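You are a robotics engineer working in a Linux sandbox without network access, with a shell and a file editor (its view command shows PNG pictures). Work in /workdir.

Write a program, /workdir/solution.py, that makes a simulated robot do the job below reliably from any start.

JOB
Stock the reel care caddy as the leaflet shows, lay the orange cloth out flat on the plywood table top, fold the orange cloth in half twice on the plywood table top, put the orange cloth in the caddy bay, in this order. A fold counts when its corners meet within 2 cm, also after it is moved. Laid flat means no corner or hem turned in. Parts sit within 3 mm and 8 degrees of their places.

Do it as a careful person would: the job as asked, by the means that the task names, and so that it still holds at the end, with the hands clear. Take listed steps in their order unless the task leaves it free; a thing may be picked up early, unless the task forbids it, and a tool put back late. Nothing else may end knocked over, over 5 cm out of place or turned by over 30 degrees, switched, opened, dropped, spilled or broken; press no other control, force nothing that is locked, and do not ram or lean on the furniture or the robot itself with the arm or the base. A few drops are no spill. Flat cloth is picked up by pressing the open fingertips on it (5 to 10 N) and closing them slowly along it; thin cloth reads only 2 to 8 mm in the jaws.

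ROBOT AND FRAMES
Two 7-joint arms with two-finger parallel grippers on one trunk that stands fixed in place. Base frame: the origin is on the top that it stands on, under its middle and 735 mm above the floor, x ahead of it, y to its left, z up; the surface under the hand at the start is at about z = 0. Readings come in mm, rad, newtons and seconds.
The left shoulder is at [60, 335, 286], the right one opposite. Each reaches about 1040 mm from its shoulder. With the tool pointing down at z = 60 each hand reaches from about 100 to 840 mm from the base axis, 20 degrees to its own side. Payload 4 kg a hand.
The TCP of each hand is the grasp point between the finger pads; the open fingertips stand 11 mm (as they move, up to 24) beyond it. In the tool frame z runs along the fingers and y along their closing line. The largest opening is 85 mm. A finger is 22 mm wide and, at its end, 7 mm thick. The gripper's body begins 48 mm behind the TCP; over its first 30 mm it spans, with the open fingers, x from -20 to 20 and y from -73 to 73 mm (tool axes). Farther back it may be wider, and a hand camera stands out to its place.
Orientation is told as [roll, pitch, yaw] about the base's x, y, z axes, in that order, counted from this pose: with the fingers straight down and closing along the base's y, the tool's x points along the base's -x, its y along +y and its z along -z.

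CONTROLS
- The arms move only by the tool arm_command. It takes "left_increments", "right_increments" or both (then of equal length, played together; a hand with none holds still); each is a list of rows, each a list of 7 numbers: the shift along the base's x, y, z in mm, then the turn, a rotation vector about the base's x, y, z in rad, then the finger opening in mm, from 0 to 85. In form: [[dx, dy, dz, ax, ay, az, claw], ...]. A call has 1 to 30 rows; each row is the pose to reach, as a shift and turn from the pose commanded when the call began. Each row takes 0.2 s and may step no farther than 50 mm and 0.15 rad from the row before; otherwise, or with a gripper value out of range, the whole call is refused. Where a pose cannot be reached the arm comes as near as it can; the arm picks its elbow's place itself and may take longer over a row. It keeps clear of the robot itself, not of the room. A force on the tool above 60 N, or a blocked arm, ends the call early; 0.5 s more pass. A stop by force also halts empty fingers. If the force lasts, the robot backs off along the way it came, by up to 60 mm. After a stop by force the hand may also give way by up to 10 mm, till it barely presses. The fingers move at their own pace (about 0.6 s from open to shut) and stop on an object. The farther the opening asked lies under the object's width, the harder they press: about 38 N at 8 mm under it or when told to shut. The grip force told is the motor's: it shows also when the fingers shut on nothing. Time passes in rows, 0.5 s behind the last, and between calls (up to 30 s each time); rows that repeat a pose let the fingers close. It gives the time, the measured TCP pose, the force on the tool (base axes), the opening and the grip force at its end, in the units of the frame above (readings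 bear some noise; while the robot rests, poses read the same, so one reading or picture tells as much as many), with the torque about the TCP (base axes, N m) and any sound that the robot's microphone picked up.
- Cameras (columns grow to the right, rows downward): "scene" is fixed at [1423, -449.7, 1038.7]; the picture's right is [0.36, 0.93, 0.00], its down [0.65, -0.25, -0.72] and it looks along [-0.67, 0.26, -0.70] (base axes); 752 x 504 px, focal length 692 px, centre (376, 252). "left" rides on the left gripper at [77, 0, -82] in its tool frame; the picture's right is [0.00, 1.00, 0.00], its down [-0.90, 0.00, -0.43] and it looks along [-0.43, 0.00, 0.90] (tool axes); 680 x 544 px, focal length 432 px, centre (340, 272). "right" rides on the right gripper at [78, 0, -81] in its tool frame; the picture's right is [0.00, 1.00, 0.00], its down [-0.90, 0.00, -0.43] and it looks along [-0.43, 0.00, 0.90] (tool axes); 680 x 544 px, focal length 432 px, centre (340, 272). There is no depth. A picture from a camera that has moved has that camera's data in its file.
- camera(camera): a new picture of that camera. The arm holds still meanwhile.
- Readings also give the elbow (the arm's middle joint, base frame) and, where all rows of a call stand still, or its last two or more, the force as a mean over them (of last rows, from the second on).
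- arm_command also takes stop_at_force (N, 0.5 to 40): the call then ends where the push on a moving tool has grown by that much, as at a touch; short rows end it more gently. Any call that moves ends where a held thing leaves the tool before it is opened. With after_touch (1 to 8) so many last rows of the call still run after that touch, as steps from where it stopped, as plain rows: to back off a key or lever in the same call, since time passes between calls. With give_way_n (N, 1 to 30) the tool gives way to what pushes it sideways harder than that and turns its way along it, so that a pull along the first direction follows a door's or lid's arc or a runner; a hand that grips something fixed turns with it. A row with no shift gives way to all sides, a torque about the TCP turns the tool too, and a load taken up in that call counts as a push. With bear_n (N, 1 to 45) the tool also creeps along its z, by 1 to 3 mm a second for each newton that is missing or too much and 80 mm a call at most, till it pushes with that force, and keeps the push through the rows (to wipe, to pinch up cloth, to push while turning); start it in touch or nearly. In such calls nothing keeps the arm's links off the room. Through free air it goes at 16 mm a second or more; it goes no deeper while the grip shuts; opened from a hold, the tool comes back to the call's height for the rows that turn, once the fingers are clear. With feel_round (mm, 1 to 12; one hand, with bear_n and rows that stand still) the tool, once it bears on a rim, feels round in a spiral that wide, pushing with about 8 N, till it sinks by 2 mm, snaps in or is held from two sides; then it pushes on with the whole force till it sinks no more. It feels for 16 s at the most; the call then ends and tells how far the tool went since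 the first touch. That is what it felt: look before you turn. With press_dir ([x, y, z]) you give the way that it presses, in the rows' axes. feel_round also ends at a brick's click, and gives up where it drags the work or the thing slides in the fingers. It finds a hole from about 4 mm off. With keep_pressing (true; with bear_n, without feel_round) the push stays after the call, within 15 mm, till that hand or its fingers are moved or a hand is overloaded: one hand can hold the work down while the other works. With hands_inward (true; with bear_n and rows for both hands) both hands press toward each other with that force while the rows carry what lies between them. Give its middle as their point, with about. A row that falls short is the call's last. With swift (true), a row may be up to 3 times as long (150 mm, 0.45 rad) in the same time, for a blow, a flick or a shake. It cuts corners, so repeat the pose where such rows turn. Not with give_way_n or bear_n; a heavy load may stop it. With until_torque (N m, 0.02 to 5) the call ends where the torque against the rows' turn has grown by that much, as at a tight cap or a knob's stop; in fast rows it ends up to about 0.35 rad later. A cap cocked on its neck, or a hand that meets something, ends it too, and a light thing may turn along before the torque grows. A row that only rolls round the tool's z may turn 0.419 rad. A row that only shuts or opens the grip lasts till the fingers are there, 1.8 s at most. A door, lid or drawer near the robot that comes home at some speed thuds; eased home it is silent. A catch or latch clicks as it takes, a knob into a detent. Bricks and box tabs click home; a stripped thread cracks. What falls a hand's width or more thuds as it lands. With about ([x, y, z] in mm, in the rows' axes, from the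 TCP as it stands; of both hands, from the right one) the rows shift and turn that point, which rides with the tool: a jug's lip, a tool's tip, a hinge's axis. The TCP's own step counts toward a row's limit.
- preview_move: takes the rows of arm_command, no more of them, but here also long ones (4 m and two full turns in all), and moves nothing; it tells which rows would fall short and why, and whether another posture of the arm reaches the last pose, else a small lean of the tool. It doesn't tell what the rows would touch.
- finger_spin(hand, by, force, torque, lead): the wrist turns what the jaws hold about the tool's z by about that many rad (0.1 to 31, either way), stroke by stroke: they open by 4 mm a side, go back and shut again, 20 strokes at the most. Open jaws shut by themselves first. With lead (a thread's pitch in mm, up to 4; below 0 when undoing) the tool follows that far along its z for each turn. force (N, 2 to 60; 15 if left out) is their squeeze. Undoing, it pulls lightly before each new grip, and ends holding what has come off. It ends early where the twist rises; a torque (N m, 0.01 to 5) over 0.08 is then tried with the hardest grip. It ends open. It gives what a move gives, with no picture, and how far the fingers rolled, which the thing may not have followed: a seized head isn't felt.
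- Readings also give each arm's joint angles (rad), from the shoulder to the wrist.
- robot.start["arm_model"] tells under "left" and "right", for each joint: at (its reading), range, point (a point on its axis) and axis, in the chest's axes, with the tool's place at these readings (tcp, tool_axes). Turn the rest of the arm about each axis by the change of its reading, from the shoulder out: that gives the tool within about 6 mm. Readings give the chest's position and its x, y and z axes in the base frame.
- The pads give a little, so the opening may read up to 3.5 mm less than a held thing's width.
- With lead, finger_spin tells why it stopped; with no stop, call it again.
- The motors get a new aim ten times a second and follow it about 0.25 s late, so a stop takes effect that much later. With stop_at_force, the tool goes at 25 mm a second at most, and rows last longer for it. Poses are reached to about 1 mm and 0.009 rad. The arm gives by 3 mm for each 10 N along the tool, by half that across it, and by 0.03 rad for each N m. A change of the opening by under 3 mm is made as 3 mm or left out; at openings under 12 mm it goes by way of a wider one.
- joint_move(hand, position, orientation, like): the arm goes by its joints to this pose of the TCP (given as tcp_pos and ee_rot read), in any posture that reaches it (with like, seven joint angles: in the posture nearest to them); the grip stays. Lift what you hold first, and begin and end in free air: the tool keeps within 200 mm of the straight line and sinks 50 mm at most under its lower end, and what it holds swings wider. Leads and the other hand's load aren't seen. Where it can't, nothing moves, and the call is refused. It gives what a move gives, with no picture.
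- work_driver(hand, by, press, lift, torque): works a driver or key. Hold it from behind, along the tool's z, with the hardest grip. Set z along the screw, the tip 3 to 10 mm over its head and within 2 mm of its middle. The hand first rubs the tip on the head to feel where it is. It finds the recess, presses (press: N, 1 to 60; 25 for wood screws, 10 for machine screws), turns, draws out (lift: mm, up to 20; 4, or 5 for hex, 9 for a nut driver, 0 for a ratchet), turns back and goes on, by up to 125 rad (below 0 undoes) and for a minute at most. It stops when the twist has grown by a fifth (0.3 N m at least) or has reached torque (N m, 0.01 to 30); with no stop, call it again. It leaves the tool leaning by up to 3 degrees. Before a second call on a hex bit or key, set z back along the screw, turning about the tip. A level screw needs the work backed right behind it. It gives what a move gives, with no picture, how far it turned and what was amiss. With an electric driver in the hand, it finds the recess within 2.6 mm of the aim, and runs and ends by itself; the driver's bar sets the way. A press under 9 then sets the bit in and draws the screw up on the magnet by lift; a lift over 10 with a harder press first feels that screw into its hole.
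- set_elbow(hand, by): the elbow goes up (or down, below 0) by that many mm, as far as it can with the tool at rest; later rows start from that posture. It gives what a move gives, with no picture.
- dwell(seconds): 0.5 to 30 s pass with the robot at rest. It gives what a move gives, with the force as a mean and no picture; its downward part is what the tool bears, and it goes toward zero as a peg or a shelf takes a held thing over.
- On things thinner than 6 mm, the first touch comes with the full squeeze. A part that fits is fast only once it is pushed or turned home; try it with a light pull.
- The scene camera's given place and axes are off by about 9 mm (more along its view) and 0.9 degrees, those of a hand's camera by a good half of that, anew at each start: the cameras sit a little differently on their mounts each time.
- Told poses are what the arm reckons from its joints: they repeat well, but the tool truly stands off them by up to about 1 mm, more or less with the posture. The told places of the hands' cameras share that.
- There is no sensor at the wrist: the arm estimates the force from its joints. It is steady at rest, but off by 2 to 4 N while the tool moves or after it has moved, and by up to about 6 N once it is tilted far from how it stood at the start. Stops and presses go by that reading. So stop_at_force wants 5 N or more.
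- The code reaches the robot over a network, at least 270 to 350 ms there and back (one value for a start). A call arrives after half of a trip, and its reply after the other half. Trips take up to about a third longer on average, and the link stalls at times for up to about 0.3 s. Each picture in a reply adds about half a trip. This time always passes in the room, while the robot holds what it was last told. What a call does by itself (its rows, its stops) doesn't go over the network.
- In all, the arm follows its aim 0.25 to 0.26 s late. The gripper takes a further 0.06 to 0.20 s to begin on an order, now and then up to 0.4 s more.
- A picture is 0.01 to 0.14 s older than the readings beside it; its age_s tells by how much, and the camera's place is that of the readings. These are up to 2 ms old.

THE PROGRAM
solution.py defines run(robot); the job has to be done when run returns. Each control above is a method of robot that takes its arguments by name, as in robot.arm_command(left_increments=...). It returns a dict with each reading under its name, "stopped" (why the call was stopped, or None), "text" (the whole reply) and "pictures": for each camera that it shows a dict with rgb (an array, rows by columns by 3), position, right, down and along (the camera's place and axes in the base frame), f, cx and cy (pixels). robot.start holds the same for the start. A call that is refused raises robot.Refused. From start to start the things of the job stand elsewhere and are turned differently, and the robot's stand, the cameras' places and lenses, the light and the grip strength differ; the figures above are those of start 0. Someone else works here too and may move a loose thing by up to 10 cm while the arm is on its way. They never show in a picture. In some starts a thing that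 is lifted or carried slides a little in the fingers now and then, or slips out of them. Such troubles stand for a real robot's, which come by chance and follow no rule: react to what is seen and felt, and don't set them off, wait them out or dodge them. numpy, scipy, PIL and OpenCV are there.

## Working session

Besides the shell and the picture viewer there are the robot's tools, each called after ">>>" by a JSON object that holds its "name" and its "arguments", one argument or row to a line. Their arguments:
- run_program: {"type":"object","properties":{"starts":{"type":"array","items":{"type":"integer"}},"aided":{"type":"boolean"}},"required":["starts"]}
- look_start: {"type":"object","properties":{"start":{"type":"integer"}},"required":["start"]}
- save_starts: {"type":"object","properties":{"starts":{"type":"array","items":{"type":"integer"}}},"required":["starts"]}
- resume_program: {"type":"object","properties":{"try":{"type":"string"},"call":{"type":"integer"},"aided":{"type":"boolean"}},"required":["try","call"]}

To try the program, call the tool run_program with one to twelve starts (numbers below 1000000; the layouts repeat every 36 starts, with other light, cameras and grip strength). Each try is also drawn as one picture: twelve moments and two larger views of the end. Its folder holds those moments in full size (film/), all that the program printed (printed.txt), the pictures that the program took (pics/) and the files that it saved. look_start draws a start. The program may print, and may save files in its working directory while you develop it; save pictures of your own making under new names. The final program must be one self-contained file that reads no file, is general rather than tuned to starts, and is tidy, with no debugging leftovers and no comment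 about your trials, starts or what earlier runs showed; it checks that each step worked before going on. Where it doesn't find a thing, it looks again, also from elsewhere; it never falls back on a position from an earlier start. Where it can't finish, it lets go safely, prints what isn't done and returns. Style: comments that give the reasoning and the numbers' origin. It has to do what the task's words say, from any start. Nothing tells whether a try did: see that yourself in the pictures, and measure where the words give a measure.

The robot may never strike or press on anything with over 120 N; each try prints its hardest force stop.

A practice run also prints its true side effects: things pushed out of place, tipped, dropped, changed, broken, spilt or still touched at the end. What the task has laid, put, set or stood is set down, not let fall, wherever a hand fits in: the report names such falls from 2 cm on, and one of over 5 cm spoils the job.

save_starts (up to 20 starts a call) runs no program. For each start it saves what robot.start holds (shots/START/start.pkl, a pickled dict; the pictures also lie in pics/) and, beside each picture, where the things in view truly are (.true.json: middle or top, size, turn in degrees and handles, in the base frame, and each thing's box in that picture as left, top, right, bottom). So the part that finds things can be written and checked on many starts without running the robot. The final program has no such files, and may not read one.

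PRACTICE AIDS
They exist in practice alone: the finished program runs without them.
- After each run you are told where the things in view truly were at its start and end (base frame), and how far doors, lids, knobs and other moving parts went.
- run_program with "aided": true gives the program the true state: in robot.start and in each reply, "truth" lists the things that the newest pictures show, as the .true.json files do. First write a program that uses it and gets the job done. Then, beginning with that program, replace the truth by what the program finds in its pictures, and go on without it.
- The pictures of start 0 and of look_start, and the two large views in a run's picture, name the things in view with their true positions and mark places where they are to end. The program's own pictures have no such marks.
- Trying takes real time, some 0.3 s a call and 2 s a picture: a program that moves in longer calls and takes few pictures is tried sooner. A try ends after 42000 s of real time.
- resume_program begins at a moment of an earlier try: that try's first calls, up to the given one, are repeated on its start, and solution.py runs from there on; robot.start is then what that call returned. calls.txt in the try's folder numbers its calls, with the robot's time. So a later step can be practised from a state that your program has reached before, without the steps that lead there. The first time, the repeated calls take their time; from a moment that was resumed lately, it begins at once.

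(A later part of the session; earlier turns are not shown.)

```bash
cd /workdir && cat src/80_handling.py
```

```text
# ------------------------------------------------------------------ handling the cloth

class Handling:
    """The looks and moves that all work on the cloth is made of."""

    def __init__(self, rig, bench):
        self.rig, self.bench = rig, bench
        self.spot = None      # where the cloth was last seen or laid
        self.held = None      # the lane that it was last laid in, while it still lies there

    def alone(self, hand, goal):
        """One hand goes to the goal, the other out of its way."""
        return travel_both(self.rig, self.bench, {hand: goal, other(hand): parking(other(hand))})

    def view_of(self, spot, height, short=0.2):
        """(hand, view) of the spot from that height, or from the next that is clear; or None."""
        hand = nearer_hand(spot)
        for height in range(height, 601, 40):
            pose = overlook(hand, spot, height, short)
            if pose is not None and self.bench.clearance(hand, pose) > 15 and self.alone(hand, pose):
                view = self.rig.look(hand)
                self.bench.find_edge(hand, view)
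                return hand, view
        return None

    def look(self, height=560):
        """Look down on the cloth till a picture shows all of it; search the table if need be."""
        spots = [to_base(self.bench.frame(), (u, v, 0)) for u, v in
                 ((380, 0), (380, -250), (380, 250), (0, -250), (-380, 0))]
        for spot in [self.spot] * (self.spot is not None) + spots:
            outline = None
            for aim in ((height, 0.2), (600, 0.22), (600, 0.08)):
                seen = self.view_of(spot, *aim)
                outline = seen and see_cloth(self.bench, *seen, spot) or outline
                if outline is None and aim[0] == 600:
                    break
                if outline is not None:
                    spot = self.spot = outline.centre
                    if outline.whole:
                        break
            if outline is not None:
                return outline
            height = 600
        raise Trouble("the cloth wasn't found")

    def holding(self, hand):
        return self.rig.opening[hand] == 0 and self.rig.width(hand) > 1.1

    def mind_the_leaflet(self):
        """Before a hand goes lower: an elbow that has strayed aside would come down on it."""
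        for hand in filter(self.bench.behind_the_rack, HANDS):
            self.rig.raise_elbow(hand)

    def touch_down(self, poses):
        """Bring the fingertips to 5 mm over these poses; False if they can't get there."""
        hover = {hand: reaching(hand, changed(pose, by=120 * UP)) for hand, pose in poses.items()}
        if not travel_both(self.rig, self.bench, {hand: hover.get(hand, parking(hand)) for hand in HANDS}):
            return False
        for up, step in ((22, 45), (5, 8)):
            self.mind_the_leaflet()
            self.rig.move({hand: [changed(pose, by=up * UP)] for hand, pose in poses.items()}, step)
        return True

    def bear(self, changes, force, steps):
        """Press the fingertips on the table while each hand goes to its (opening, shift)."""
        ways = {}
        for hand, (opening, shift) in changes.items():
            here = self.rig.pose(hand)
            ways[hand] = [here] * 7    # the push takes over a second to build up
            for share in np.minimum(np.arange(1, steps + 3) / steps, 1):
                pose = changed(here, opening=here[6] + (opening - here[6]) * share, by=shift * share)
                ways[hand].append(changed(pose, by=UP * (tip_drop(pose) - tip_drop(here))))
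        self.rig.move(ways, bear_n=force, press_dir=[0, 0, -1])

    def pinch(self, poses, kind=Hold):
        """Press the open fingertips on the cloth and close them slowly; gives the hold or None."""
        rig = self.rig
        if not self.touch_down(poses):
            return None
        # The cloth between two hands can't stretch: the inner fingertips stay where they are.
        self.bear({hand: (0, way * PINCH / 2) for hand, way in toward_each_other(poses).items()}, 8, 5)
        hold = kind({hand: rig.pose(hand) for hand in poses})
        rig.move({hand: [changed(rig.pose(hand), by=12 * UP)] for hand in poses})
        if all(map(self.holding, poses)):
            return hold
        self.smooth_out(poses)
        return None

    def withdraw(self, hands, opening, away=np.zeros(3)):
        rig = self.rig
        rig.move({hand: [changed(rig.pose(hand), opening=opening)] * 2
                  + [reaching(hand, changed(rig.pose(hand), opening=opening, by=by))
                     for by in (away + 15 * UP, away + 100 * UP)] for hand in hands}, 25)

    def smooth_out(self, hands):
        """Undo the pinches: the fingertips press on the cloth as they open, and pull it flat."""
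        rig, opening = self.rig, PINCH + 8
        rig.move({hand: [changed(rig.pose(hand), by=-8 * UP)] for hand in hands}, 8)
        ways = toward_each_other({hand: rig.pose(hand) for hand in hands})
        self.bear({hand: (opening, -way * opening / 2) for hand, way in ways.items()}, 5, 6)
        self.withdraw(hands, opening)

    def follow(self, ways, step):
        """Carry the cloth along each hand's poses. Where it slips out of a hand the call ends;
        then go on, so that the other hand still lays it down."""
        hand, first = next(iter(ways)), 0
        for _ in range(3):
            stopped = self.rig.move({hand: way[first:] for hand, way in ways.items()}, step)
            if "left the tool" not in (stopped or ""):
                break
            spans = [dist(pose[:3], self.rig.pose(hand)[:3]) for pose in ways[hand][first:]]
            first += min(np.argmin(spans) + 1, len(spans) - 1)

    def carry(self, hold, places, step=22.0):
        """Move the hold through these places."""
        stations = [hold.poses(*place) for place in places]
        self.follow({hand: [poses[hand] for poses in stations] for hand in hold.hands}, step)
        hold.middle, hold.heading, _ = places[-1]

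    def lower(self, hold, places):
        """Lay the hanging cloth down through these places."""
        self.rig.wait(0.5)   # till it hangs still
        for place in places:
            self.mind_the_leaflet()
            self.carry(hold, [place], 18)

    def slide(self, jobs):
        """Slide the cloth for the best of these (cost, quad, target), with two fingertips pressed
        on it; gives that target and the angle turned, or None."""
        rig, plan = self.rig, slide_plan(self.bench, jobs)
        if plan is None or not self.touch_down({plan[0]: plan[1][0]}):
            return None
        hand, poses, target = plan
        for first in range(0, len(poses) - 1, 12):   # so many fit in one call
            here = rig.pose(hand)
            way = [changed(pose, by=UP * (here[2] - poses[first][2])) for pose in poses[first + 1:first + 13]]
            rig.go(hand, *[here] * 5, *way, step=30, bear_n=5, press_dir=[0, 0, -1])
        rig.go(hand, *(reaching(hand, changed(rig.pose(hand), by=up * UP)) for up in (25, 70)))
        self.spot, self.held = target.mean(0), None
        return target, poses[-1][3] - poses[0][3]
```

```bash
cd /workdir && cat src/82_spread.py
```

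```text
# ----------------------------------------------------------------- spreading the cloth

PATIENCE = 2400.0       # seconds after which no new attempt is begun


class Spreading(Handling):
    """Lays the cloth out flat, where it can be taken up for the first fold."""

    def __init__(self, rig, bench):
        super().__init__(rig, bench)
        self.flipped = False  # whether the last spread has turned it over
        self.chance = np.random.default_rng(0)   # so that a choice that fails isn't repeated

        def next_pinch(hems):
            return least_cost([pair for hem in hems for pair in hem_pinches(bench, hem)], 5)

        # Turning it over leaves the held hem doubled, so it must be taken by the opposite one next.
        self.lanes = {False: Lanes(bench, SPREAD, lambda quad: next_pinch(each_hem(quad)) / 2),
                      True: Lanes(bench, SPREAD, lambda quad: next_pinch(each_hem(quad)[2:3]))}

    def stretch(self, hold, widest):
        """Move the hands apart till the cloth between them is taut, but no wider than that."""
        rig, along = self.rig, toward(hold.heading)
        for _ in range(8):
            hold.span = widest
            rig.move({hand: [pose] for hand, pose in hold.poses(hold.middle, hold.heading, 0).items()},
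                     22, stop_at_force=6)
            hold.span = dist(*(fingertip(rig.pose(hand)) for hand in HANDS))
            pull = (rig.force("left") - rig.force("right")) @ along / 2
            if pull > 2.5 or hold.span > widest - 5 or not all(map(self.holding, HANDS)):
                break
        hold.span -= 4 + 2 * max(pull, 0)   # the arms give by about 1 mm a newton each

    def lay(self, hold, way, lane):
        """Follow the way that Hold.way_to gave, or its end; its last five places are the lane."""
        self.carry(hold, way[:-4])
        self.lower(hold, way[-4:-2] if self.flipped else way[-4:])
        self.spot, self.held = laid_quad(lane, SPREAD).mean(0), lane

    def staleness(self, a, b):
        """What speaks against these tips because the cloth has just hung from them."""
        if self.held is None:
            return 0
        near = sum((tip.point - self.held.middle) @ self.held.trail < 70 for tip in (a, b))
        return 0.8 * near if self.flipped else 0.4 * (near == 2)

    def spread_plans(self, outline, flip):
        """Ways to hang the cloth from two tips, best first: neighbouring true corners are best.
        It is to be laid with its other face up if flip."""
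        pairs, plans = [], []
        for a, b in itertools.combinations(outline.corners(), 2):
            apart = dist(a.point, b.point) / SIDE
            merit = a.score + b.score + 0.7 * min(apart, 1) - 8 * max(apart - 1.03, 0)
            pairs += [(self.chance.normal(0, 0.07) + self.staleness(a, b) * (not flip) - merit, a, b)] * (apart > 0.4)
        for flaw, a, b in cheapest(pairs):
            if flaw + 0.15 > least_cost(plans, np.inf):
                break
            ends = [corner_spots(outline, a, b.point, PINCH_INSET), corner_spots(outline, b, a.point, PINCH_INSET)]
            for cost, poses in pinch_pairs(self.bench, ends, 2):
                hold = Hold(poses)
                hold.span, body = max(hold.span - PINCH, 200), (outline.centre - hold.middle) / 80

                def over(lane):
                    return np.clip(hold.turns_over(body, lane), -1, 1)

                extra, lane, way = self.lanes[flip].best(hold, lambda lane: 8 * abs(over(lane) - (2 * flip - 1)))
                if lane:
                    plans.append((flaw + 0.1 * cost + 0.05 * extra, poses, lane, way, over(lane) > 0.5))
        return cheapest(plans)

    def spread(self, outline, flip):
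        """Hang the cloth from two pinches, stretch it and lay it down."""
        plans = self.spread_plans(outline, flip)
        if not plans:
            self.drag(outline)
            return
        _, poses, lane, way, flipped = plans[0]
        hold = self.pinch(poses)
        if hold is None:
            return
        if hold.span < SPREAD.span - 20:   # the way was planned for hands that far apart
            pinched, hold.middle = {hand: [self.rig.pose(hand)] for hand in HANDS}, way[0][0]
            self.stretch(hold, SPREAD.span)
            if hold.span < SPREAD.span - 50:
                self.rig.move(pinched, 22)
                self.smooth_out(HANDS)
                self.drag(self.look())
                return
        easiest = min(range(2, len(way) - 4), key=lambda k: max(
            dist(way[k][0], shoulder) for shoulder in SHOULDER.values()))
        self.carry(hold, way[:easiest + 1])
        if all(map(self.holding, HANDS)):
            self.stretch(hold, 1.3 * SIDE)
        # Held by opposite corners it is wider than planned; it must then sag to fit the lane.
        while hold.span > SPREAD.span + 40 and not (
                hold.can_follow(self.bench, way[easiest:]) and self.bench.cloth_room(
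                    lane.middle + np.outer([-1, 1], toward(lane.heading)) * (hold.span / 2 + 50)).min() > 15):
            hold.span -= 30
        self.flipped = flipped
        self.lay(hold, way[easiest:], lane)
        if flipped:
            self.let_slip(hold, lane)
        else:
            self.smooth_out(HANDS)

    def let_slip(self, hold, lane):
        """Let go of a hem that is bent back over the cloth, so that it falls forward."""
        stations = [(hold.poses(lane.middle + lane.trail * back + UP * up, hold.heading, 0), opening)
                    for back, up, opening in ((45, 30, 0), (35, 26, 24), (20, 20, 24), (-10, 14, 24), (-10, 90, 24))]
        self.rig.move({hand: [changed(poses[hand], opening=opening) for poses, opening in stations]
                       for hand in HANDS}, 12)

    def drag(self, outline):
        """With one hand, hang the cloth from a tip and lay it where both arms reach it."""
        options = [(cost - 3 * corner.score, hand, pose) for corner in outline.corners() for hand in HANDS
                   for cost, pose in pinch_poses(self.bench, hand, corner_spots(
                       outline, corner, outline.centre, 15))[:2]]
        for _, hand, pose in cheapest(options, 8):
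            _, lane, way = self.lanes[False].best(Hold({hand: pose}))
            if lane:
                hold, self.flipped = self.pinch({hand: pose}), False
                if hold:
                    self.lay(hold, way, lane)
                    self.withdraw([hand], PINCH)
                return
        raise Trouble("the cloth lies where no hand can pinch it")

    def sweep(self, corner, inward, shortfall):
        """Brush a corner that stands up outward with the shut fingertips, and press it flat."""
        rig, options = self.rig, []
        ends = [corner + inward * (2 * shortfall + 30), corner + inward * 9]
        for hand, turned, far, tilt in itertools.product(HANDS, (0, -1, 1), np.arange(0, 1, 0.1), (0, 0.3)):
            lean = outward(hand, corner) * far - inward * tilt
            poses = [touching(at(p, 0), heading(outward(hand, corner)) + turned, lean, 0) for p in ends]
            if all(workable(self.bench, {hand: changed(pose, by=UP * up)}, 8)
                   for pose in poses for up in (0, 40)):
                options.append((far + tilt + 0.1 * abs(turned), hand, poses))
        for _, hand, (first, last) in cheapest(options, 1):
            if self.alone(hand, changed(first, by=40 * UP)):
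                rig.go(hand, changed(first, by=6 * UP), changed(last, by=4 * UP), step=12)
                self.bear({hand: (0, -4 * inward)}, 5, 1)
                rig.go(hand, changed(rig.pose(hand), by=40 * UP))

    def tidy(self, outline):
        """Brush out the corners that are turned in, while that helps; gives the outline then."""
        earlier = np.inf
        while True:
            faults = outline.turned_in()
            total = sum(shortfall + 10 for *_, shortfall in faults or [])
            if not 0 < total < earlier - 6:
                return outline
            for fault in faults:
                self.sweep(*fault)
            outline, earlier = self.look(), total

    def flatten(self, anew):
        """Spread the cloth till it lies flat, at least once if anew; gives its outline then."""
        misses = 0
        while self.rig.read["clock"] < PATIENCE:
            outline = self.look() if anew else self.tidy(self.look())
            if outline.is_flat() and not anew:
                return outline
            # What brushing doesn't turn out is tucked under. A large tuck may fall open as it
            # hangs; a small one keeps its crease, and must be brought to the top.
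            faults = outline.turned_in()
            small = bool(faults) and min(shortfall for *_, shortfall in faults) < 22
            misses = 0 if self.flipped else misses + (outline.area > 0.83 * SIDE ** 2)
            self.spread(outline, not self.flipped and (small or misses > 2))
            anew = False
        raise Trouble("the cloth doesn't come to lie flat")
```

```bash
cd /workdir && cat src/85_fold.py src/90_run.py src/70_outline.py
```

```text
# ------------------------------------------------------- folding and stowing the cloth

def well_folded(outline, length):
    """Layers that lie apart make the outline larger than the folded cloth, or askew; a pleat that
    hides a corner dents it. A good fold is 3 mm over size, since its layers stand off the table."""
    return (np.abs(outline.excess(length, SIDE / 2) - [2, 2, 2, 2, 0]).max() < 12
            and outline.inside(border_of(outline.quad(), 50)).min() > -10)


class Folding(Spreading):
    """Folds the flat cloth twice and lays it in the bay."""

    def __init__(self, rig, bench):
        super().__init__(rig, bench)
        self.loose = None     # from the folded cloth's middle toward its loose corners
        for u in (200, 0, 400, -200):
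            if bench.edge is None:
                self.view_of(to_base(bench.frame(), (u, -300, 0)), 440)
        if bench.edge is None:
            raise Trouble("the table's edge wasn't found")
        self.places = {folding_over: edge_places(bench, SIDE, folding_over)}
        self.fold_lanes = Lanes(bench, FOLD, lambda quad: least_cost(itertools.islice(free_slides(bench, [
            (cost, end, place) for end in each_hem(quad)[1::2]
            for cost, place in self.places[folding_over][::2]]), 1), 15))

    def first_fold(self, outline):
        """Lift the cloth by its middle line, so that its halves hang face to face, and lay it
        down so. Gives the outline of the folded cloth, or None."""
        bench = self.bench
        for _ in range(4):
            quad = outline.quad()
            plan = fold_plan(bench, self.fold_lanes, quad)
            if plan:
                break
            if not self.slide([(cost, *hems) for cost, place in fold_places(bench, self.fold_lanes, quad)
                               for hems in zip(each_hem(quad), each_hem(place))]):
                break
            outline = self.look()
            if not outline.is_flat():
                break
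        hold = plan and self.pinch(plan[0], RidgeHold)
        if not hold:
            return None
        _, lane, way = plan
        # A corner that curls the wrong way may be tucked under at first; the drag bends it back.
        for rise in (way[:-4], way[-2:-6:-1]):
            self.carry(hold, rise, 25)
            self.lower(hold, way[-4:])
        self.withdraw(HANDS, 14, -32 * lane.trail)
        self.spot, self.held = laid_quad(lane, FOLD).mean(0), lane
        self.loose, self.flipped = lane.trail, False
        outline = self.look(400)
        return outline if well_folded(outline, SIDE) else None

    def to_the_edge(self, quads, then, jut):
        """Slide the cloth till the first hem of one of these quads juts over the table's edge.
        Gives its quad then and the plan to take it there, or None."""
        bench, length = self.bench, length_of(quads[0])
        for _ in range(5):
            jobs = [(cost, quad, target) for quad in quads
                    for cost, target in at_the_edge(bench, self.places[then], jut)]
            # Where no hand can turn it all the way, it is first drawn nearer.
            slid = self.slide(jobs) or self.slide([(cost, quad, quad + (target - quad).mean(0) / 2)
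                                                   for cost, quad, target in jobs])
            if slid is None:
                break
            self.loose = turn(slid[1]) @ self.loose
            quad = hem_first(self.look(360).quad(), axis_of(slid[0]))
            axis = axis_of(quad)
            quad[:2] -= axis * max(length - length_of(quad) - 3, 0)   # what hangs down doesn't show
            quads = [quad]
            if abs(bench.overhang(quad[:2]).mean() - jut) < 3 and axis @ bench.edge[1] > np.cos(0.12):
                # The loose corners stray least if the hand is a little nearer to them.
                plan = clamp_plan(bench, quad, 13 * np.sign(np.cross(axis, UP) @ self.loose), then)
                if plan:
                    return quad, *plan[1:]
        return None

    def by_the_faces(self, quads, then, thickness):
        """Take a hem between the pads at the table's edge and lay it as then plans it. All its
        layers are held if the jaws read that thickness. True if that was done."""
        rig = self.rig
        for jut in (JUT, JUT + 7):
            plan = self.to_the_edge(quads, then, jut)
            if plan is None or not self.alone(plan[1], plan[2][0]):
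                break
            quad, hand, take, lay, leave = plan
            rig.go(hand, *take[1:-1])
            if rig.go(hand, take[-1], stop_at_force=10):   # the reckoned force jumps at times
                rig.go(hand, take[-1], stop_at_force=10)
            rig.go(hand, *(changed(rig.pose(hand), opening=opening) for opening in (34, 20, 0, 0)))
            if rig.width(hand) > thickness:
                self.follow({hand: lay[:-5]}, 18)
                rig.wait(0.5)   # till it hangs still
                self.follow({hand: lay[-5:]}, 13)
                rig.go(hand, *leave, step=10)
                return True
            rig.go(hand, take[-1], *take[::-1], step=25)
            quads = [hem_first(self.look(360).quad(), axis_of(quad))]
        return False

    def second_fold(self, outline):
        """Lay one end of the strip on the other. Gives the outline of the folded cloth, or None."""
        end = hem_first(outline.quad(), np.cross(UP, self.loose))
        if not self.by_the_faces([end, np.roll(end, 2, 0)], folding_over, 1.8):
            return None
        self.spot = self.spot + self.bench.edge[1] * SIDE / 4
        outline = self.look(320)
        return outline if well_folded(outline, SIDE / 2) else None

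    def stow(self, outline):
        """Carry the cloth by the side where all four layers end, and lay it in the bay."""
        bench, quad = self.bench, hem_first(outline.quad(), -self.loose)
        self.loose = self.loose + bench.edge[1]
        seen = self.view_of(to_base(bench.frame(), (0, 40, 0)), 360)
        if seen:
            bench.follow_caddy(*seen, 0.24)   # the containers hide much of the rack now
        self.places[into_bay] = edge_places(bench, SIDE / 2, into_bay)
        if not self.by_the_faces([quad], into_bay, 3.2):
            return False
        self.spot = to_base(bench.frame(), at(BAY_MIDDLE, 0))
        outline = self.look(320)
        local = from_base(bench.frame(), outline.border)[:, :2] - BAY_MIDDLE
        return (np.abs(local) < BAY_HALF + 6).all() and well_folded(outline, SIDE / 2)


# ----------------------------------------------------------------------------- the job

STEPS = ["stocking the caddy", "laying the cloth flat", "its first fold", "its second fold",
         "putting it in the bay"]


def put_cloth_away(rig, bench, steps):
    """Spread, fold and stow the cloth; a step that fails its check is begun again from flat."""
    bench.map_room()
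    cloth = Folding(rig, bench)
    for attempt in itertools.count():
        steps[:] = STEPS[1:]
        done = cloth.flatten(attempt % 3 == 2)   # it may lie flat where it can't be folded
        for step in (cloth.first_fold, cloth.second_fold, cloth.stow):
            del steps[0]
            done = step(done)
            if not done:
                break
        else:
            steps.clear()
            return


def let_go_safely(rig):
    """Lower whatever is still held till it rests, and open the fingers."""
    for hand in HANDS:
        pose = rig.pose(hand)
        if rig.read[hand + "_grip_force"] > 8 and rig.width(hand) > 1.1:
            rig.feel_down(hand, changed(pose, z=tip_drop(pose) + 4), 6)
            rig.go(hand, changed(rig.pose(hand), opening=min(rig.width(hand) + 20, WIDE)))


def run(robot):
    rig, steps = Rig(robot), list(STEPS)
    try:
        bench = survey(rig)
        Stocking(rig, bench).stock()
        put_cloth_away(rig, bench, steps)
        travel_both(rig, bench, {hand: parking(hand) for hand in HANDS})
    except Exception as trouble:   # whatever it was, the hands must end empty and clear
        print(f"Not done: {', '.join(steps)} ({trouble})")
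        let_go_safely(rig)
        unwind_both(rig)
# -------------------------------------------------------------------- seeing the cloth

SIDE = 310.0            # the cloth's side, measured as it lies flat

# A point of the outline: the way into the cloth there, and how much it is like a true corner.
Corner = namedtuple("Corner", "point inward score")


def crossing(a, b):
    """Where two level lines, each (point, direction, ...), meet."""
    return a[0] + a[1] * np.cross(b[0] - a[0], b[1])[2] / (np.cross(a[1], b[1])[2] + 1e-9)


def border_of(quad, count):
    return np.concatenate([np.linspace(a, b, count, endpoint=False)
                           for a, b in zip(quad, np.roll(quad, -1, 0))])


class Outline:
    """The cloth as it lies, seen from above at one cell a millimetre."""

    def __init__(self, cells, mask, whole):
        self.origin, self.whole, self.area = cells[0, 0], whole, float(mask.sum())
        self.centre = cells[mask].mean(0)
        self.depth = distance_transform_edt(mask) - distance_transform_edt(~mask)
        border = cv2.findContours(mask.astype(np.uint8), cv2.RETR_EXTERNAL,
                                  cv2.CHAIN_APPROX_NONE)[0][0][::-1, 0]
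        border = gaussian_filter1d(cells[border[:, 1], border[:, 0]], 1.5, axis=0, mode="wrap")
        length = np.cumsum(np.linalg.norm(border - np.roll(border, 1, 0), axis=1))
        steps = np.arange(length[0], length[-1], 1.0)
        # Counterclockwise, a point each millimetre.
        self.border = np.column_stack([np.interp(steps, length, c) for c in border.T])

    def inside(self, points):
        """How far the points lie inside the outline."""
        index = (points - self.origin)[..., 1::-1]
        return map_coordinates(self.depth, index.reshape(-1, 2).T, order=1,
                               mode="nearest").reshape(index.shape[:-1])

    def corners(self):
        """The outline's tips. A true corner is sharp and square, between straight hems; or it
        ends a narrow point of bunched cloth, while a fold makes a wide one."""
        border, found = self.border, []
        before, after = (unit(s * (np.roll(border, -s * 22, 0) - border)) for s in (-1, 1))
        bend = np.arctan2(np.cross(before, after)[:, 2], (before * after).sum(1))
        for i in np.flatnonzero((bend > 0.45) & (bend == maximum_filter1d(bend, 45, mode="wrap"))):
            a, b = (fit_line(border.take(i + s * np.arange(5, 38), 0, mode="wrap")) for s in (-1, 1))
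            misfit = [np.arcsin(a[1] @ b[1]) / 0.3, max(a[2], b[2]) / 1.5,
                      dist(crossing(a, b), border[i]) / 8]
            arms = unit(border.take([i - 70, i + 70], 0, mode="wrap") - border[i])
            spread = np.arctan2(np.cross(arms[1], arms[0])[2], arms[0] @ arms[1]) % (2 * np.pi)
            found.append(Corner(border[i], unit(a[1] + b[1]),
                                1 / (1 + np.square(misfit).sum()) - 0.35 * (spread - np.pi / 2)))
        return found

    def quad(self):
        """The four-cornered figure that fits the outline, counterclockwise."""
        box = cv2.boxPoints(cv2.minAreaRect(self.border[:, :2].astype(np.float32)))
        quad = np.array([at(p, self.origin[2]) for p in box])
        for _ in range(2):
            lines = []
            for a, b in zip(quad, np.roll(quad, -1, 0)):
                marks = np.linspace(a, b, 50)[4:-4]
                nearest = np.linalg.norm(marks[:, None] - self.border, axis=2).argmin(1)
                lines.append(fit_line(self.border[nearest]))
            quad = np.array([crossing(lines[k - 1], lines[k]) for k in range(4)])
        return quad

    def turned_in(self):
        """(point, inward, shortfall) of the corners that are turned in; None if a hem is.

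        A corner that merely curls up is still pointed. The smallest one that can be turned in has
        legs of 20 mm: it falls 14 mm short, and is 28 mm wide where it ends.
        """
        quad, faults = self.quad(), []
        sides = np.linalg.norm(quad - np.roll(quad, -1, 0), axis=1)
        hems = border_of(quad, 10).reshape(4, 10, 3)[:, 2:-1]
        if (np.abs(sides - SIDE).max() > 15 or abs(dist(*quad[::2]) - dist(*quad[1::2])) > 45
                or self.inside(hems).min() < -10):
            return None
        for corner in quad:
            inward = unit(quad.mean(0) - corner)
            cells = to_base([*corner[:2], heading(inward)], grid((35, 0), (50, 30), 1, 0))
            widths = (self.inside(cells) > 0).sum(0)
            first = (widths[:-4] > 0).argmax()
            if first - 15 > 12 or widths[first + 4] > 22:
                faults.append((corner, inward, first - 15))
        return faults

    def is_flat(self):
        return self.whole and self.turned_in() == []

    def excess(self, long, short):
        """By how much the outline is longer, wider and more askew than a rectangle of that size."""
        quad = self.quad()
        sides = np.linalg.norm(quad - np.roll(quad, -1, 0), axis=1)
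        sides = np.roll(sides, int(sides[::2].sum() < sides[1::2].sum()))
        return np.append(sides - [long, short] * 2, (dist(quad[0], quad[2]) - dist(quad[1], quad[3])) / 2)


def box_corners(low, high):
    return np.array(list(itertools.product(*zip(low, high))), float)


def see_cloth(bench, hand, view, centre, least=0.08):
    """The largest patch on the table that is much redder than the plywood, or None."""
    cells = grid(centre, (400, 400), 1.0, min(floor_under(bench.frame(), at(centre, 0)), BAY_Z) + 2)
    pixels = view.project(cells)

    def behind(box):
        covered = np.zeros(view.grey.shape, np.float32)
        hull = view.project(to_base(bench.caddy[hand], box_corners(box[0] - 2, box[1] + 2)))
        cv2.fillConvexPoly(covered, cv2.convexHull(hull.clip(-9999, 9999).astype(np.int32)), 1.0)
        return view.sample(covered, pixels) > 0.5

    room, seen, caddy = bench.room_at(cells), view.sees(pixels), behind(WALLS)
    table = seen & (room > 10) & ~caddy
    if table.sum() < 2.5 * least * SIDE ** 2:
        return None
    tones = view.sample(view.tones(bench.white[hand]), pixels)
    red, yellow, _ = np.moveaxis(tones - np.percentile(tones[table], 25, axis=0), -1, 0)
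    # The cloth is 0.33 redder than the plywood; its border is half way up. The caddy's wood is
    # as red, but only 0.15 yellower where the cloth is 0.45.
    mask = ((red > 0.18) & seen & ~behind(RACK)
            & np.where(caddy, cv2.GaussianBlur(yellow, (0, 0), 1.5) > 0.32, room > -30))
    mask = cv2.morphologyEx(mask.astype(np.uint8), cv2.MORPH_OPEN, np.ones((3, 3), np.uint8))
    labels = cv2.connectedComponents(mask, connectivity=4)[1]
    mask = binary_fill_holes(labels == np.bincount(labels[(mask > 0) & ((room > 0) | caddy)],
                                                   minlength=2).argmax())
    if not least < mask.sum() / SIDE ** 2 < 1.5:
        return None
    rim = cv2.dilate(mask.astype(np.uint8), np.ones((5, 5), np.uint8)) > 0
    whole = seen[rim].all() and not (rim[[0, -1]].any() or rim[:, [0, -1]].any())
    return Outline(cells, mask, whole)
```

```bash
cd /workdir && cat src/77_edge.py src/10_head.py src/25_arms.py
```

```text
# -------------------------------------------- planning to take folded cloth by its faces

# A pinch from above shifts folded layers against each other by 10 mm and more. So folded cloth
# is slid till a hem juts over the table's edge, and is taken there between the flat pads.
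# Its four corners are listed counterclockwise, beginning with the two of that hem.
JUT = 15.5              # even limp cloth stands out this far; from 20 mm on it may hang down
PRESS_BACK = 70.0       # the fingertips slide it from there: more cloth before them would buckle

# A hand on a hem: how far its fingers are turned off square, and the side that its camera is on.
Clamp = namedtuple("Clamp", "hand yaw side")


def axis_of(quad):
    """The way from the hem into the cloth."""
    return unit(at(quad[2] + quad[3] - quad[0] - quad[1], 0))


def length_of(quad):
    return dist(quad[:2].mean(0), quad[2:].mean(0))


def hem_first(quad, axis):
    return max(each_hem(quad), key=lambda rolled: axis_of(rolled) @ axis)


def slide_ways(quad, target):
    """(cost, points, headings) of curves for the pressed spot. Cloth that is pulled near one end
    swings in behind like a trailer; what it must be turned beyond that may wrinkle it."""
    axes = axis_of(quad), axis_of(target)
    start, end = (at(q[:2].mean(0), 0) + axis * PRESS_BACK for q, axis in zip((quad, target), axes))
    length, span, angle = length_of(quad), dist(start, end), heading(axes[0])
    arm, limp = length / 2 - PRESS_BACK, 2 * (length / SIDE) ** 3
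    swing = arm / (arm ** 2 + (length ** 2 + dist(*quad[:2]) ** 2) / 12)   # rad for each mm aside
    t = np.linspace(0, 1, 3 + int(max(span / 16, abs(wrap(heading(axes[1]) - angle)) / 0.08)))[:, None]
    for lead, tail in itertools.product((0, 0.35, 0.7), repeat=2):
        points = ((1 - t) ** 3 * start + 3 * (1 - t) ** 2 * t * (start - axes[0] * lead * span)
                  + 3 * (1 - t) * t ** 2 * (end + axes[1] * tail * span) + t ** 3 * end)
        angles, cost = [angle], 0.0
        for x, y, _ in np.diff(points, axis=0):
            c, s = np.cos(angles[-1]), np.sin(angles[-1])
            angles.append(angles[-1] - swing * (c * y - s * x))
            cost += np.hypot(x, y) / 500 + limp * max(c * x + s * y, 0) / 60   # pushing wrinkles it too
        forced = wrap(heading(axes[1]) - angles[-1])
        for first, last in ((0, 1), (0, 0.55), (0.3, 0.7)):
            yield (cost + abs(forced) * (limp + 0.05 / (last - first)), points,
                   angles + forced * np.clip((t[:, 0] - first) / (last - first), 0, 1))


def free_slides(bench, jobs):
    """Of all ways for these (cost, quad, target), those that keep clear: (cost, target, stations)."""
    for cost, quad, target, points, angles in cheapest(
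            (cost + extra, quad, target, points, angles) for cost, quad, target in jobs
            for extra, points, angles in slide_ways(quad, target)):
        border = from_base([*points[0, :2], angles[0]], border_of(quad, 8))
        swept = np.array([to_base([*p[:2], angle], border) for p, angle in zip(points, angles)])
        room, jut = bench.sliding_room(swept).min(1), bench.overhang(swept).max(1)
        if room.min() > min(room[0] - 3, 5) and jut.max() < max(jut[0], JUT) + 18:
            yield cost, target, list(zip(points, angles))


def pressing(bench, hand, stations, turned):
    """Poses with both fingertips on the cloth at each station, or None."""
    poses = []
    for point, angle in stations:
        way = toward(angle + turned)
        way *= np.sign(way @ outward(hand, point))
        lean = least_lean(hand, at(point, 30), way)
        poses.append(touching(at(point, 2), angle + turned, way * min(lean, 1), 70))
        if lean > 0.75 or not workable(bench, {hand: poses[-1]}):
            return None
    return poses


def slide_plan(bench, jobs):
    """(hand, poses, target) for the best of these (cost, quad, target), or None."""
    for _, target, stations in itertools.islice(free_slides(bench, jobs), 40):
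        plans = []
        for hand, turned in itertools.product(HANDS, np.radians(np.arange(0, 360, 30))):
            poses = pressing(bench, hand, stations, turned)
            if poses:
                plans.append((max(np.hypot(*pose[4:6]) + 0.05 * twist(hand, pose) ** 2 for pose in poses)
                              + 0.1 * abs(np.sin(turned)), hand, poses))
        if plans:
            return *cheapest(plans)[0][1:], target
    return None


def clamping(clamp, tip, axis, path, opening=0.0):
    """Poses for each (along the axis, up, degrees) of the path, with the fingertips that far from
    the tip, and the fingers pitched down by that much about the hem."""
    z = turn(clamp.yaw) @ axis
    x = np.cross(z, UP) * clamp.side
    poses = []
    for along, up, degrees in path:
        R = cv2.Rodrigues(np.cross(UP, axis) * np.radians(degrees))[0] @ np.column_stack([x, np.cross(z, x), z])
        poses.append(pose_of(tip + axis * along + UP * up - 24 * R[:, 2], R, opening))
    return poses


def taking(clamp, tip, axis):
    """From above, round the hem and onto it; 12 degrees keep the lower finger off the table."""
    return clamping(clamp, tip, axis, ((-40, 130, 60), (-45, 60, 25), (-35, 2, 12), (0, 2, 12)), 50)


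def folding_over(bench, clamp, tip, axis, depth, length, _):
    """(cost, poses that lay the held hem on the far one, poses that let go). The arch is so low
    that the cloth hangs slack, and what lies on the table stays there."""
    end = length - 2 * depth
    return [(0, clamping(clamp, tip, axis, (
        (8, 25, 45), (30, 52, 80), (70, 75, 90), (130, 85, 90), (190, 75, 90), (end - 40, 52, 92),
        (end - 18, 26, 108), (end - 3, 13, 130))), clamping(clamp, tip + axis * end, axis, (
            (-1, 14, 130), (-1, 14, 130), (35, 14, 130), (45, 80, 110)), 12))]


def into_bay(bench, clamp, tip, axis, depth, length, aside):
    """The same for hanging the cloth and laying it along the bay. It lands 20 mm inside one wall
    and is dragged 40 mm, which pulls it straight. Close to its shoulder the hand must slant."""
    caddy, hang = bench.frame(), length - depth
    for (steep, pitch), way in itertools.product(((90, 55), (90, 68), (70, 55), (55, 55), (45, 50)), (-1, 1)):
        trail = toward(caddy[2]) * way
        middle = to_base(caddy, at(BAY_MIDDLE, BAY_Z)) + np.cross(trail, UP) * aside
        end = middle + trail * (BAY_HALF[0] - 60 - hang)
        near = middle + trail * np.clip((tip - middle) @ trail, -110, 110)   # round the arm's foot
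        lift = clamping(clamp, tip, axis, ((8, 30, 45), (35, 90, 80), (70, hang + 70, 90)))
        over = clamping(clamp, near, unit(axis + trail), ((0, hang + 62, max(steep, 70)),))
        bend = (90 - steep) / 3   # from slanting fingers it hangs that far before them
        down = clamping(clamp, end, trail, (
            (hang + 50 - bend, hang + 55, steep), (hang + 48 - bend, hang + 15, steep),
            (hang + 10 - bend, hang - 25, steep), (70, 65, steep - (steep - pitch) / 7),
            (25, 28, (steep + pitch) / 2), (0, 11, pitch)))
        leave = clamping(clamp, end, trail, ((-1, 12, pitch), (-1, 12, pitch), (-28, 18, pitch + 7),
                                             (-32, 90, min(steep, 75))), 16)
        yield (pitch - steep + 35) / 60 + 0.03 * twist(clamp.hand, down[0]) ** 2, lift + over + down, leave


def clamp_plan(bench, quad, aside, then):
    """(cost, hand, poses to take the hem, to lay it, to let go) or None. The hand takes it that
    far to the right of its middle; then is folding_over or into_bay."""
    axis, hem, plans = axis_of(quad), at(quad[:2].mean(0), 0), []
    for yaw, hand, side in itertools.product(np.radians([0, -7, 7, -14, 14, -21, 21, -28, 28, -35, 35]), HANDS, (-1, 1)):
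        if 3 * yaw ** 2 > least_cost(plans, np.inf):
            break
        # The pad is 22 mm wide; its nearer corner stays 2.5 mm off the table.
        clamp, tip = Clamp(hand, yaw, side), hem + np.cross(axis, UP) * aside
        depth = (bench.overhang(tip) - 2.5 - 11 * abs(np.sin(yaw))) / (axis @ bench.edge[1])
        take = taking(clamp, tip + axis * depth, axis)
        if all(can_take(hand, pose) for pose in take):
            for cost, lay, leave in then(bench, clamp, tip + axis * depth, axis, depth, length_of(quad), aside):
                knots = unwound(hand, take + lay + leave)
                # Bench.clearance takes the bay as filled to the brim.
                if all(workable(bench, {hand: changed(pose, z=max(pose[2], 70))}, 4)
                       for pose in [*knots, *(knots[1:] + knots[:-1]) / 2]):
                    plans.append((cost + 3 * yaw ** 2 + 0.03 * twist(hand, take[-1]) ** 2
                                  + 4 * max(wrist_bend(hand, take[-2]) - 1.75, 0), hand, take, lay, leave))
                    break
    return cheapest(plans)[0] if plans else None


def edge_places(bench, length, then):
    """(cost, quad) of places at the edge where cloth of that length can be taken, and 20 mm to
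    either side of which it can too."""
    middle, inward = bench.edge
    quads = [rectangle(middle + np.cross(inward, UP) * along - inward * JUT, inward, length, SIDE / 2)
             for along in np.arange(-700, 701, 20)]
    costs = np.array([(bench.sliding_room(border_of(quad, 10)).min() > -10
                       and clamp_plan(bench, quad, 0, then) or [np.inf])[0] for quad in quads])
    return [(2 * cost, quad) for cost, quad in zip(maximum_filter1d(costs, 3), quads) if cost < np.inf]


def at_the_edge(bench, places, jut):
    """The places, moved to where the edge was last seen."""
    inward = bench.edge[1]
    hems = [(cost, at(quad[:2].mean(0), 0), length_of(quad)) for cost, quad in places]
    return [(cost, rectangle(hem + inward * (bench.overhang(hem) - jut), inward, length, SIDE / 2))
            for cost, hem, length in hems]


"""Stock the reel care caddy, spread the orange cloth, fold it twice and lay it in the bay.

Lengths are in mm and angles in rad unless a name says degrees. Caddy coordinates are
(u, v, z): from the caddy's middle, u along the rack toward its smallest hole, v toward
the rack and the leaflet behind it, z up from the table.
"""
import contextlib
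import functools
import itertools
from collections import namedtuple

import cv2
import numpy as np
from scipy.ndimage import (binary_fill_holes, distance_transform_edt, gaussian_filter1d,
                           map_coordinates, maximum_filter1d)
from scipy.optimize import least_squares, minimize
from scipy.spatial.transform import Rotation as Rot

UP = np.array([0.0, 0.0, 1.0])
HANDS = ("left", "right")


class Trouble(Exception):
    """A step can't be finished; the text says what is missing."""


def unit(v):
    v = np.asarray(v, float)
    return v / np.maximum(np.linalg.norm(v, axis=-1, keepdims=True), 1e-9)


def dist(a, b):
    return float(np.linalg.norm(np.asarray(a, float) - np.asarray(b, float)))


def at(p, z):
    """The point over p at the height z."""
    return np.array([p[0], p[1], z], float)


def heading(v):
    return float(np.arctan2(v[1], v[0]))


def toward(angle):
    return np.array([np.cos(angle), np.sin(angle), 0.0])


def wrap(angle, period=2 * np.pi):
    return (angle + period / 2) % period - period / 2


def turn(angle):
    c, s = np.cos(angle), np.sin(angle)
    return np.array([[c, -s, 0.0], [s, c, 0.0], [0.0, 0.0, 1.0]])


def to_base(pose, points):
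    """Points of a frame that lies at pose (x, y, yaw) on the table, in the base frame."""
    return np.asarray(points, float) @ turn(pose[2]).T + at(pose, 0)


def from_base(pose, points):
    return (np.asarray(points, float) - at(pose, 0)) @ turn(pose[2])


def fit_line(points):
    """Middle, direction (from the first point to the last) and scatter of the points."""
    middle = points.mean(0)
    _, spread, axes = np.linalg.svd(points - middle, full_matrices=False)
    return (middle, axes[0] * np.sign(axes[0] @ (points[-1] - points[0])),
            spread[1] / np.sqrt(len(points)))


def grid(centre, half, step, z):
    """Level grid of points: rows run along y, columns along x."""
    x, y = np.meshgrid(*(np.arange(-h, h + step / 2, step) for h in half))
    return np.stack([x + centre[0], y + centre[1], np.full(x.shape, float(z))], -1)


# ---------------------------------------------------------------------------- the arms

# A pose is [x, y, z, facing, lean x, lean y, opening]: facing is the heading of the tool's
# x (the camera's side), lean the way and the angle that the fingers point off plumb.
SHOULDER = {"left": np.array([60.0, 335.0, 286.0]), "right": np.array([60.0, -335.0, 286.0])}
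WRIST_BACK = 310.0      # from the TCP back to the wrist's centre, by the arm model
LONGEST = 712.0         # shoulder to wrist; the straight arm has 735 and is singular there
SHORTEST = 255.0        # the elbow's limit allows 243
CAMERA, CAMERA_PITCH = np.array([77.5, 0.0, -81.5]), 0.445
WIDE = 85.0
DOWN_AXES = np.diag([-1.0, 1.0, -1.0])   # the tool's axes at roll = pitch = yaw = 0


def pose_at(p, facing, lean=(0, 0), opening=WIDE):
    return np.array([p[0], p[1], p[2], facing, lean[0], lean[1], opening], float)


def changed(pose, z=None, opening=None, by=(0, 0, 0)):
    pose = pose + [*by, 0, 0, 0, 0]
    pose[2] = pose[2] if z is None else z
    pose[6] = pose[6] if opening is None else opening
    return pose


def leaning(pose):
    return cv2.Rodrigues(np.array([pose[5], -pose[4], 0.0]))[0]


def axes_of(pose):
    c, s = np.cos(pose[3]), np.sin(pose[3])
    return leaning(pose) @ np.array([[c, s, 0.0], [s, -c, 0.0], [0.0, 0.0, -1.0]])


def pose_of(p, R, opening):
    """The pose that has the tool's axes R."""
    pose = pose_at(p, 0, unit(R[:2, 2]) * np.arccos(np.clip(-R[2, 2], -1, 1)), opening)
    pose[3] = heading(leaning(pose).T @ R[:, 0])
    return pose


def wrist_of(pose):
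    return pose[:3] - WRIST_BACK * axes_of(pose)[:, 2]


def tip_drop(pose):
    """How far the fingertips' lowest corner lies under the TCP; they advance as they close."""
    x, y, z = axes_of(pose)[2]
    return -z * (24 - 13 * (max(pose[6] - 10, 0) / 75) ** 2) + 11 * abs(x) + (pose[6] / 2 + 7) * abs(y)


def outward(hand, p):
    """Level direction from the hand's shoulder to the point."""
    return unit(at(p[:3] - SHOULDER[hand], 0))


def least_lean(hand, p, way):
    """The least lean toward way that keeps the wrist in reach (cosine rule); inf if none does."""
    d = p[:3] - SHOULDER[hand]
    need = (d @ d + WRIST_BACK ** 2 - LONGEST ** 2) / (2 * WRIST_BACK)
    most = np.hypot(d @ way, d[2])
    if need > most:
        return np.inf
    return max(0.0, np.arcsin(max(need / most, -1.0)) - np.arctan2(-d[2], d @ way))


def reaching(hand, pose):
    """The pose, leaning away from the shoulder by as much more as the arm needs to get there."""
    way = outward(hand, pose)
    for extra in np.arange(0, 1.3, 0.02):
        tried = pose + [0, 0, 0, 0, *(extra * way[:2]), 0]
        if dist(wrist_of(tried), SHOULDER[hand]) <= LONGEST + 0.5:
            break
    return tried


def unwound(hand, poses):
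    """The poses with their facings counted from the far side: the last joint has its stop where
    the camera faces the shoulder, so the hand must never turn past there."""
    poses = np.array(poses)
    out = np.array([heading(outward(hand, pose)) for pose in poses])
    poses[:, 3] = out + wrap(poses[:, 3] - out)
    return poses


def parking(hand):
    """High, off the other hand's ground, and so far out that the upper arm isn't upright: there
    the first and third joints line up and drift against each other."""
    point = SHOULDER[hand] + {"left": (440, 65, 164), "right": (350, -270, 164)}[hand]
    return pose_at(point, heading(outward(hand, point)))


class Rig:
    """Both arms and their cameras, moved by absolute poses."""

    def __init__(self, robot):
        self.robot, self.read = robot, robot.start
        self.opening = dict.fromkeys(HANDS, WIDE)
        self.mount = {hand: np.zeros(6) for hand in HANDS}

    def width(self, hand):
        return self.read[hand + "_gripper_width"]

    def force(self, hand):
        return np.array(self.read[hand + "_force"], float)

    def pose(self, hand):
        R = Rot.from_euler("xyz", self.read[hand + "_ee_rot"]).as_matrix() @ DOWN_AXES
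        return pose_of(self.read[hand + "_tcp_pos"], R, self.opening[hand])

    def note(self, reply):
        self.read = {**self.read, **reply}
        return reply["stopped"]

    def move(self, ways, step=45.0, **options):
        """Pass through each hand's poses, in step with the other; gives why it stopped."""
        # One more row at the end lets the arm come to rest before it is read.
        knots = {hand: unwound(hand, [self.pose(hand), *way, way[-1]]) for hand, way in ways.items()}
        counts = 1
        for knot in knots.values():
            change = np.diff(knot, axis=0)
            angle = np.abs(change[:, 3]) + np.linalg.norm(change[:, 4:6], axis=1)
            shift = np.linalg.norm(change[:, :3], axis=1)
            counts = np.maximum(counts, np.ceil(np.maximum(shift / step, angle / 0.13)))
        rows = {hand: [changed(a + (b - a) * (k + 1) / n, opening=b[6])
                       for a, b, n in zip(knot, knot[1:], counts) for k in range(int(n))]
                for hand, knot in knots.items()}
        for first in range(0, int(counts.sum()), 30):
            call, openings = {}, dict(self.opening)
            for hand, poses in rows.items():
                now, poses = self.pose(hand), poses[first:first + 30]
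                call[hand + "_increments"] = [
                    [*(pose[:3] - now[:3]).tolist(),
                     *Rot.from_matrix(axes_of(pose) @ axes_of(now).T).as_rotvec().tolist(),
                     float(pose[6])] for pose in poses]
                self.opening[hand] = poses[-1][6]
            try:
                stopped = self.note(self.robot.arm_command(**call, **options))
            except self.robot.Refused as refusal:   # the call before has fallen short
                self.opening = openings
                return str(refusal)
            if stopped:
                return stopped
        return None

    def go(self, hand, *poses, **options):
        return self.move({hand: poses}, **options)

    def feel_down(self, hand, pose, force):
        """Go to the pose till something is touched; True if it was reached."""
        # The force is reckoned from the joints and jumps at times: a real touch stops it twice.
        return not (self.go(hand, pose, stop_at_force=force)
                    and (self.force(hand)[2] > 5 or self.go(hand, pose, stop_at_force=force)))

    def unwind(self, hand):
        """Park by the joints, with the elbow up and the wrist in the middle of its range."""
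        pose = parking(hand)
        angles = Rot.from_matrix(axes_of(pose) @ DOWN_AXES).as_euler("xyz")
        # It is refused while the other arm is in the way.
        with contextlib.suppress(self.robot.Refused):
            self.note(self.robot.joint_move(hand=hand, position=pose[:3].tolist(),
                                            orientation=angles.tolist(),
                                            like=[-pose[3], 0.35, 0, 1.0, 0, 1.8, 0]))

    def raise_elbow(self, hand):
        """Swing the elbow back up if it has strayed by over 20 degrees to the side."""
        line = unit(wrist_of(self.pose(hand)) - SHOULDER[hand])
        across, upper = unit(np.cross(UP, line)), self.read[hand + "_elbow"] - SHOULDER[hand]
        aside, up = upper @ across, upper @ np.cross(line, across)
        if abs(aside) > max(0.36 * up, 45):
            with contextlib.suppress(self.robot.Refused):
                self.note(self.robot.set_elbow(hand=hand, by=float(np.hypot(aside, up) - up)))

    def wait(self, seconds):
        self.note(self.robot.dwell(seconds=seconds))

    def look(self, hand):
        reply = self.robot.camera(camera=hand)
        self.note(reply)
        return View(reply["pictures"][hand], self.mount[hand])
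```

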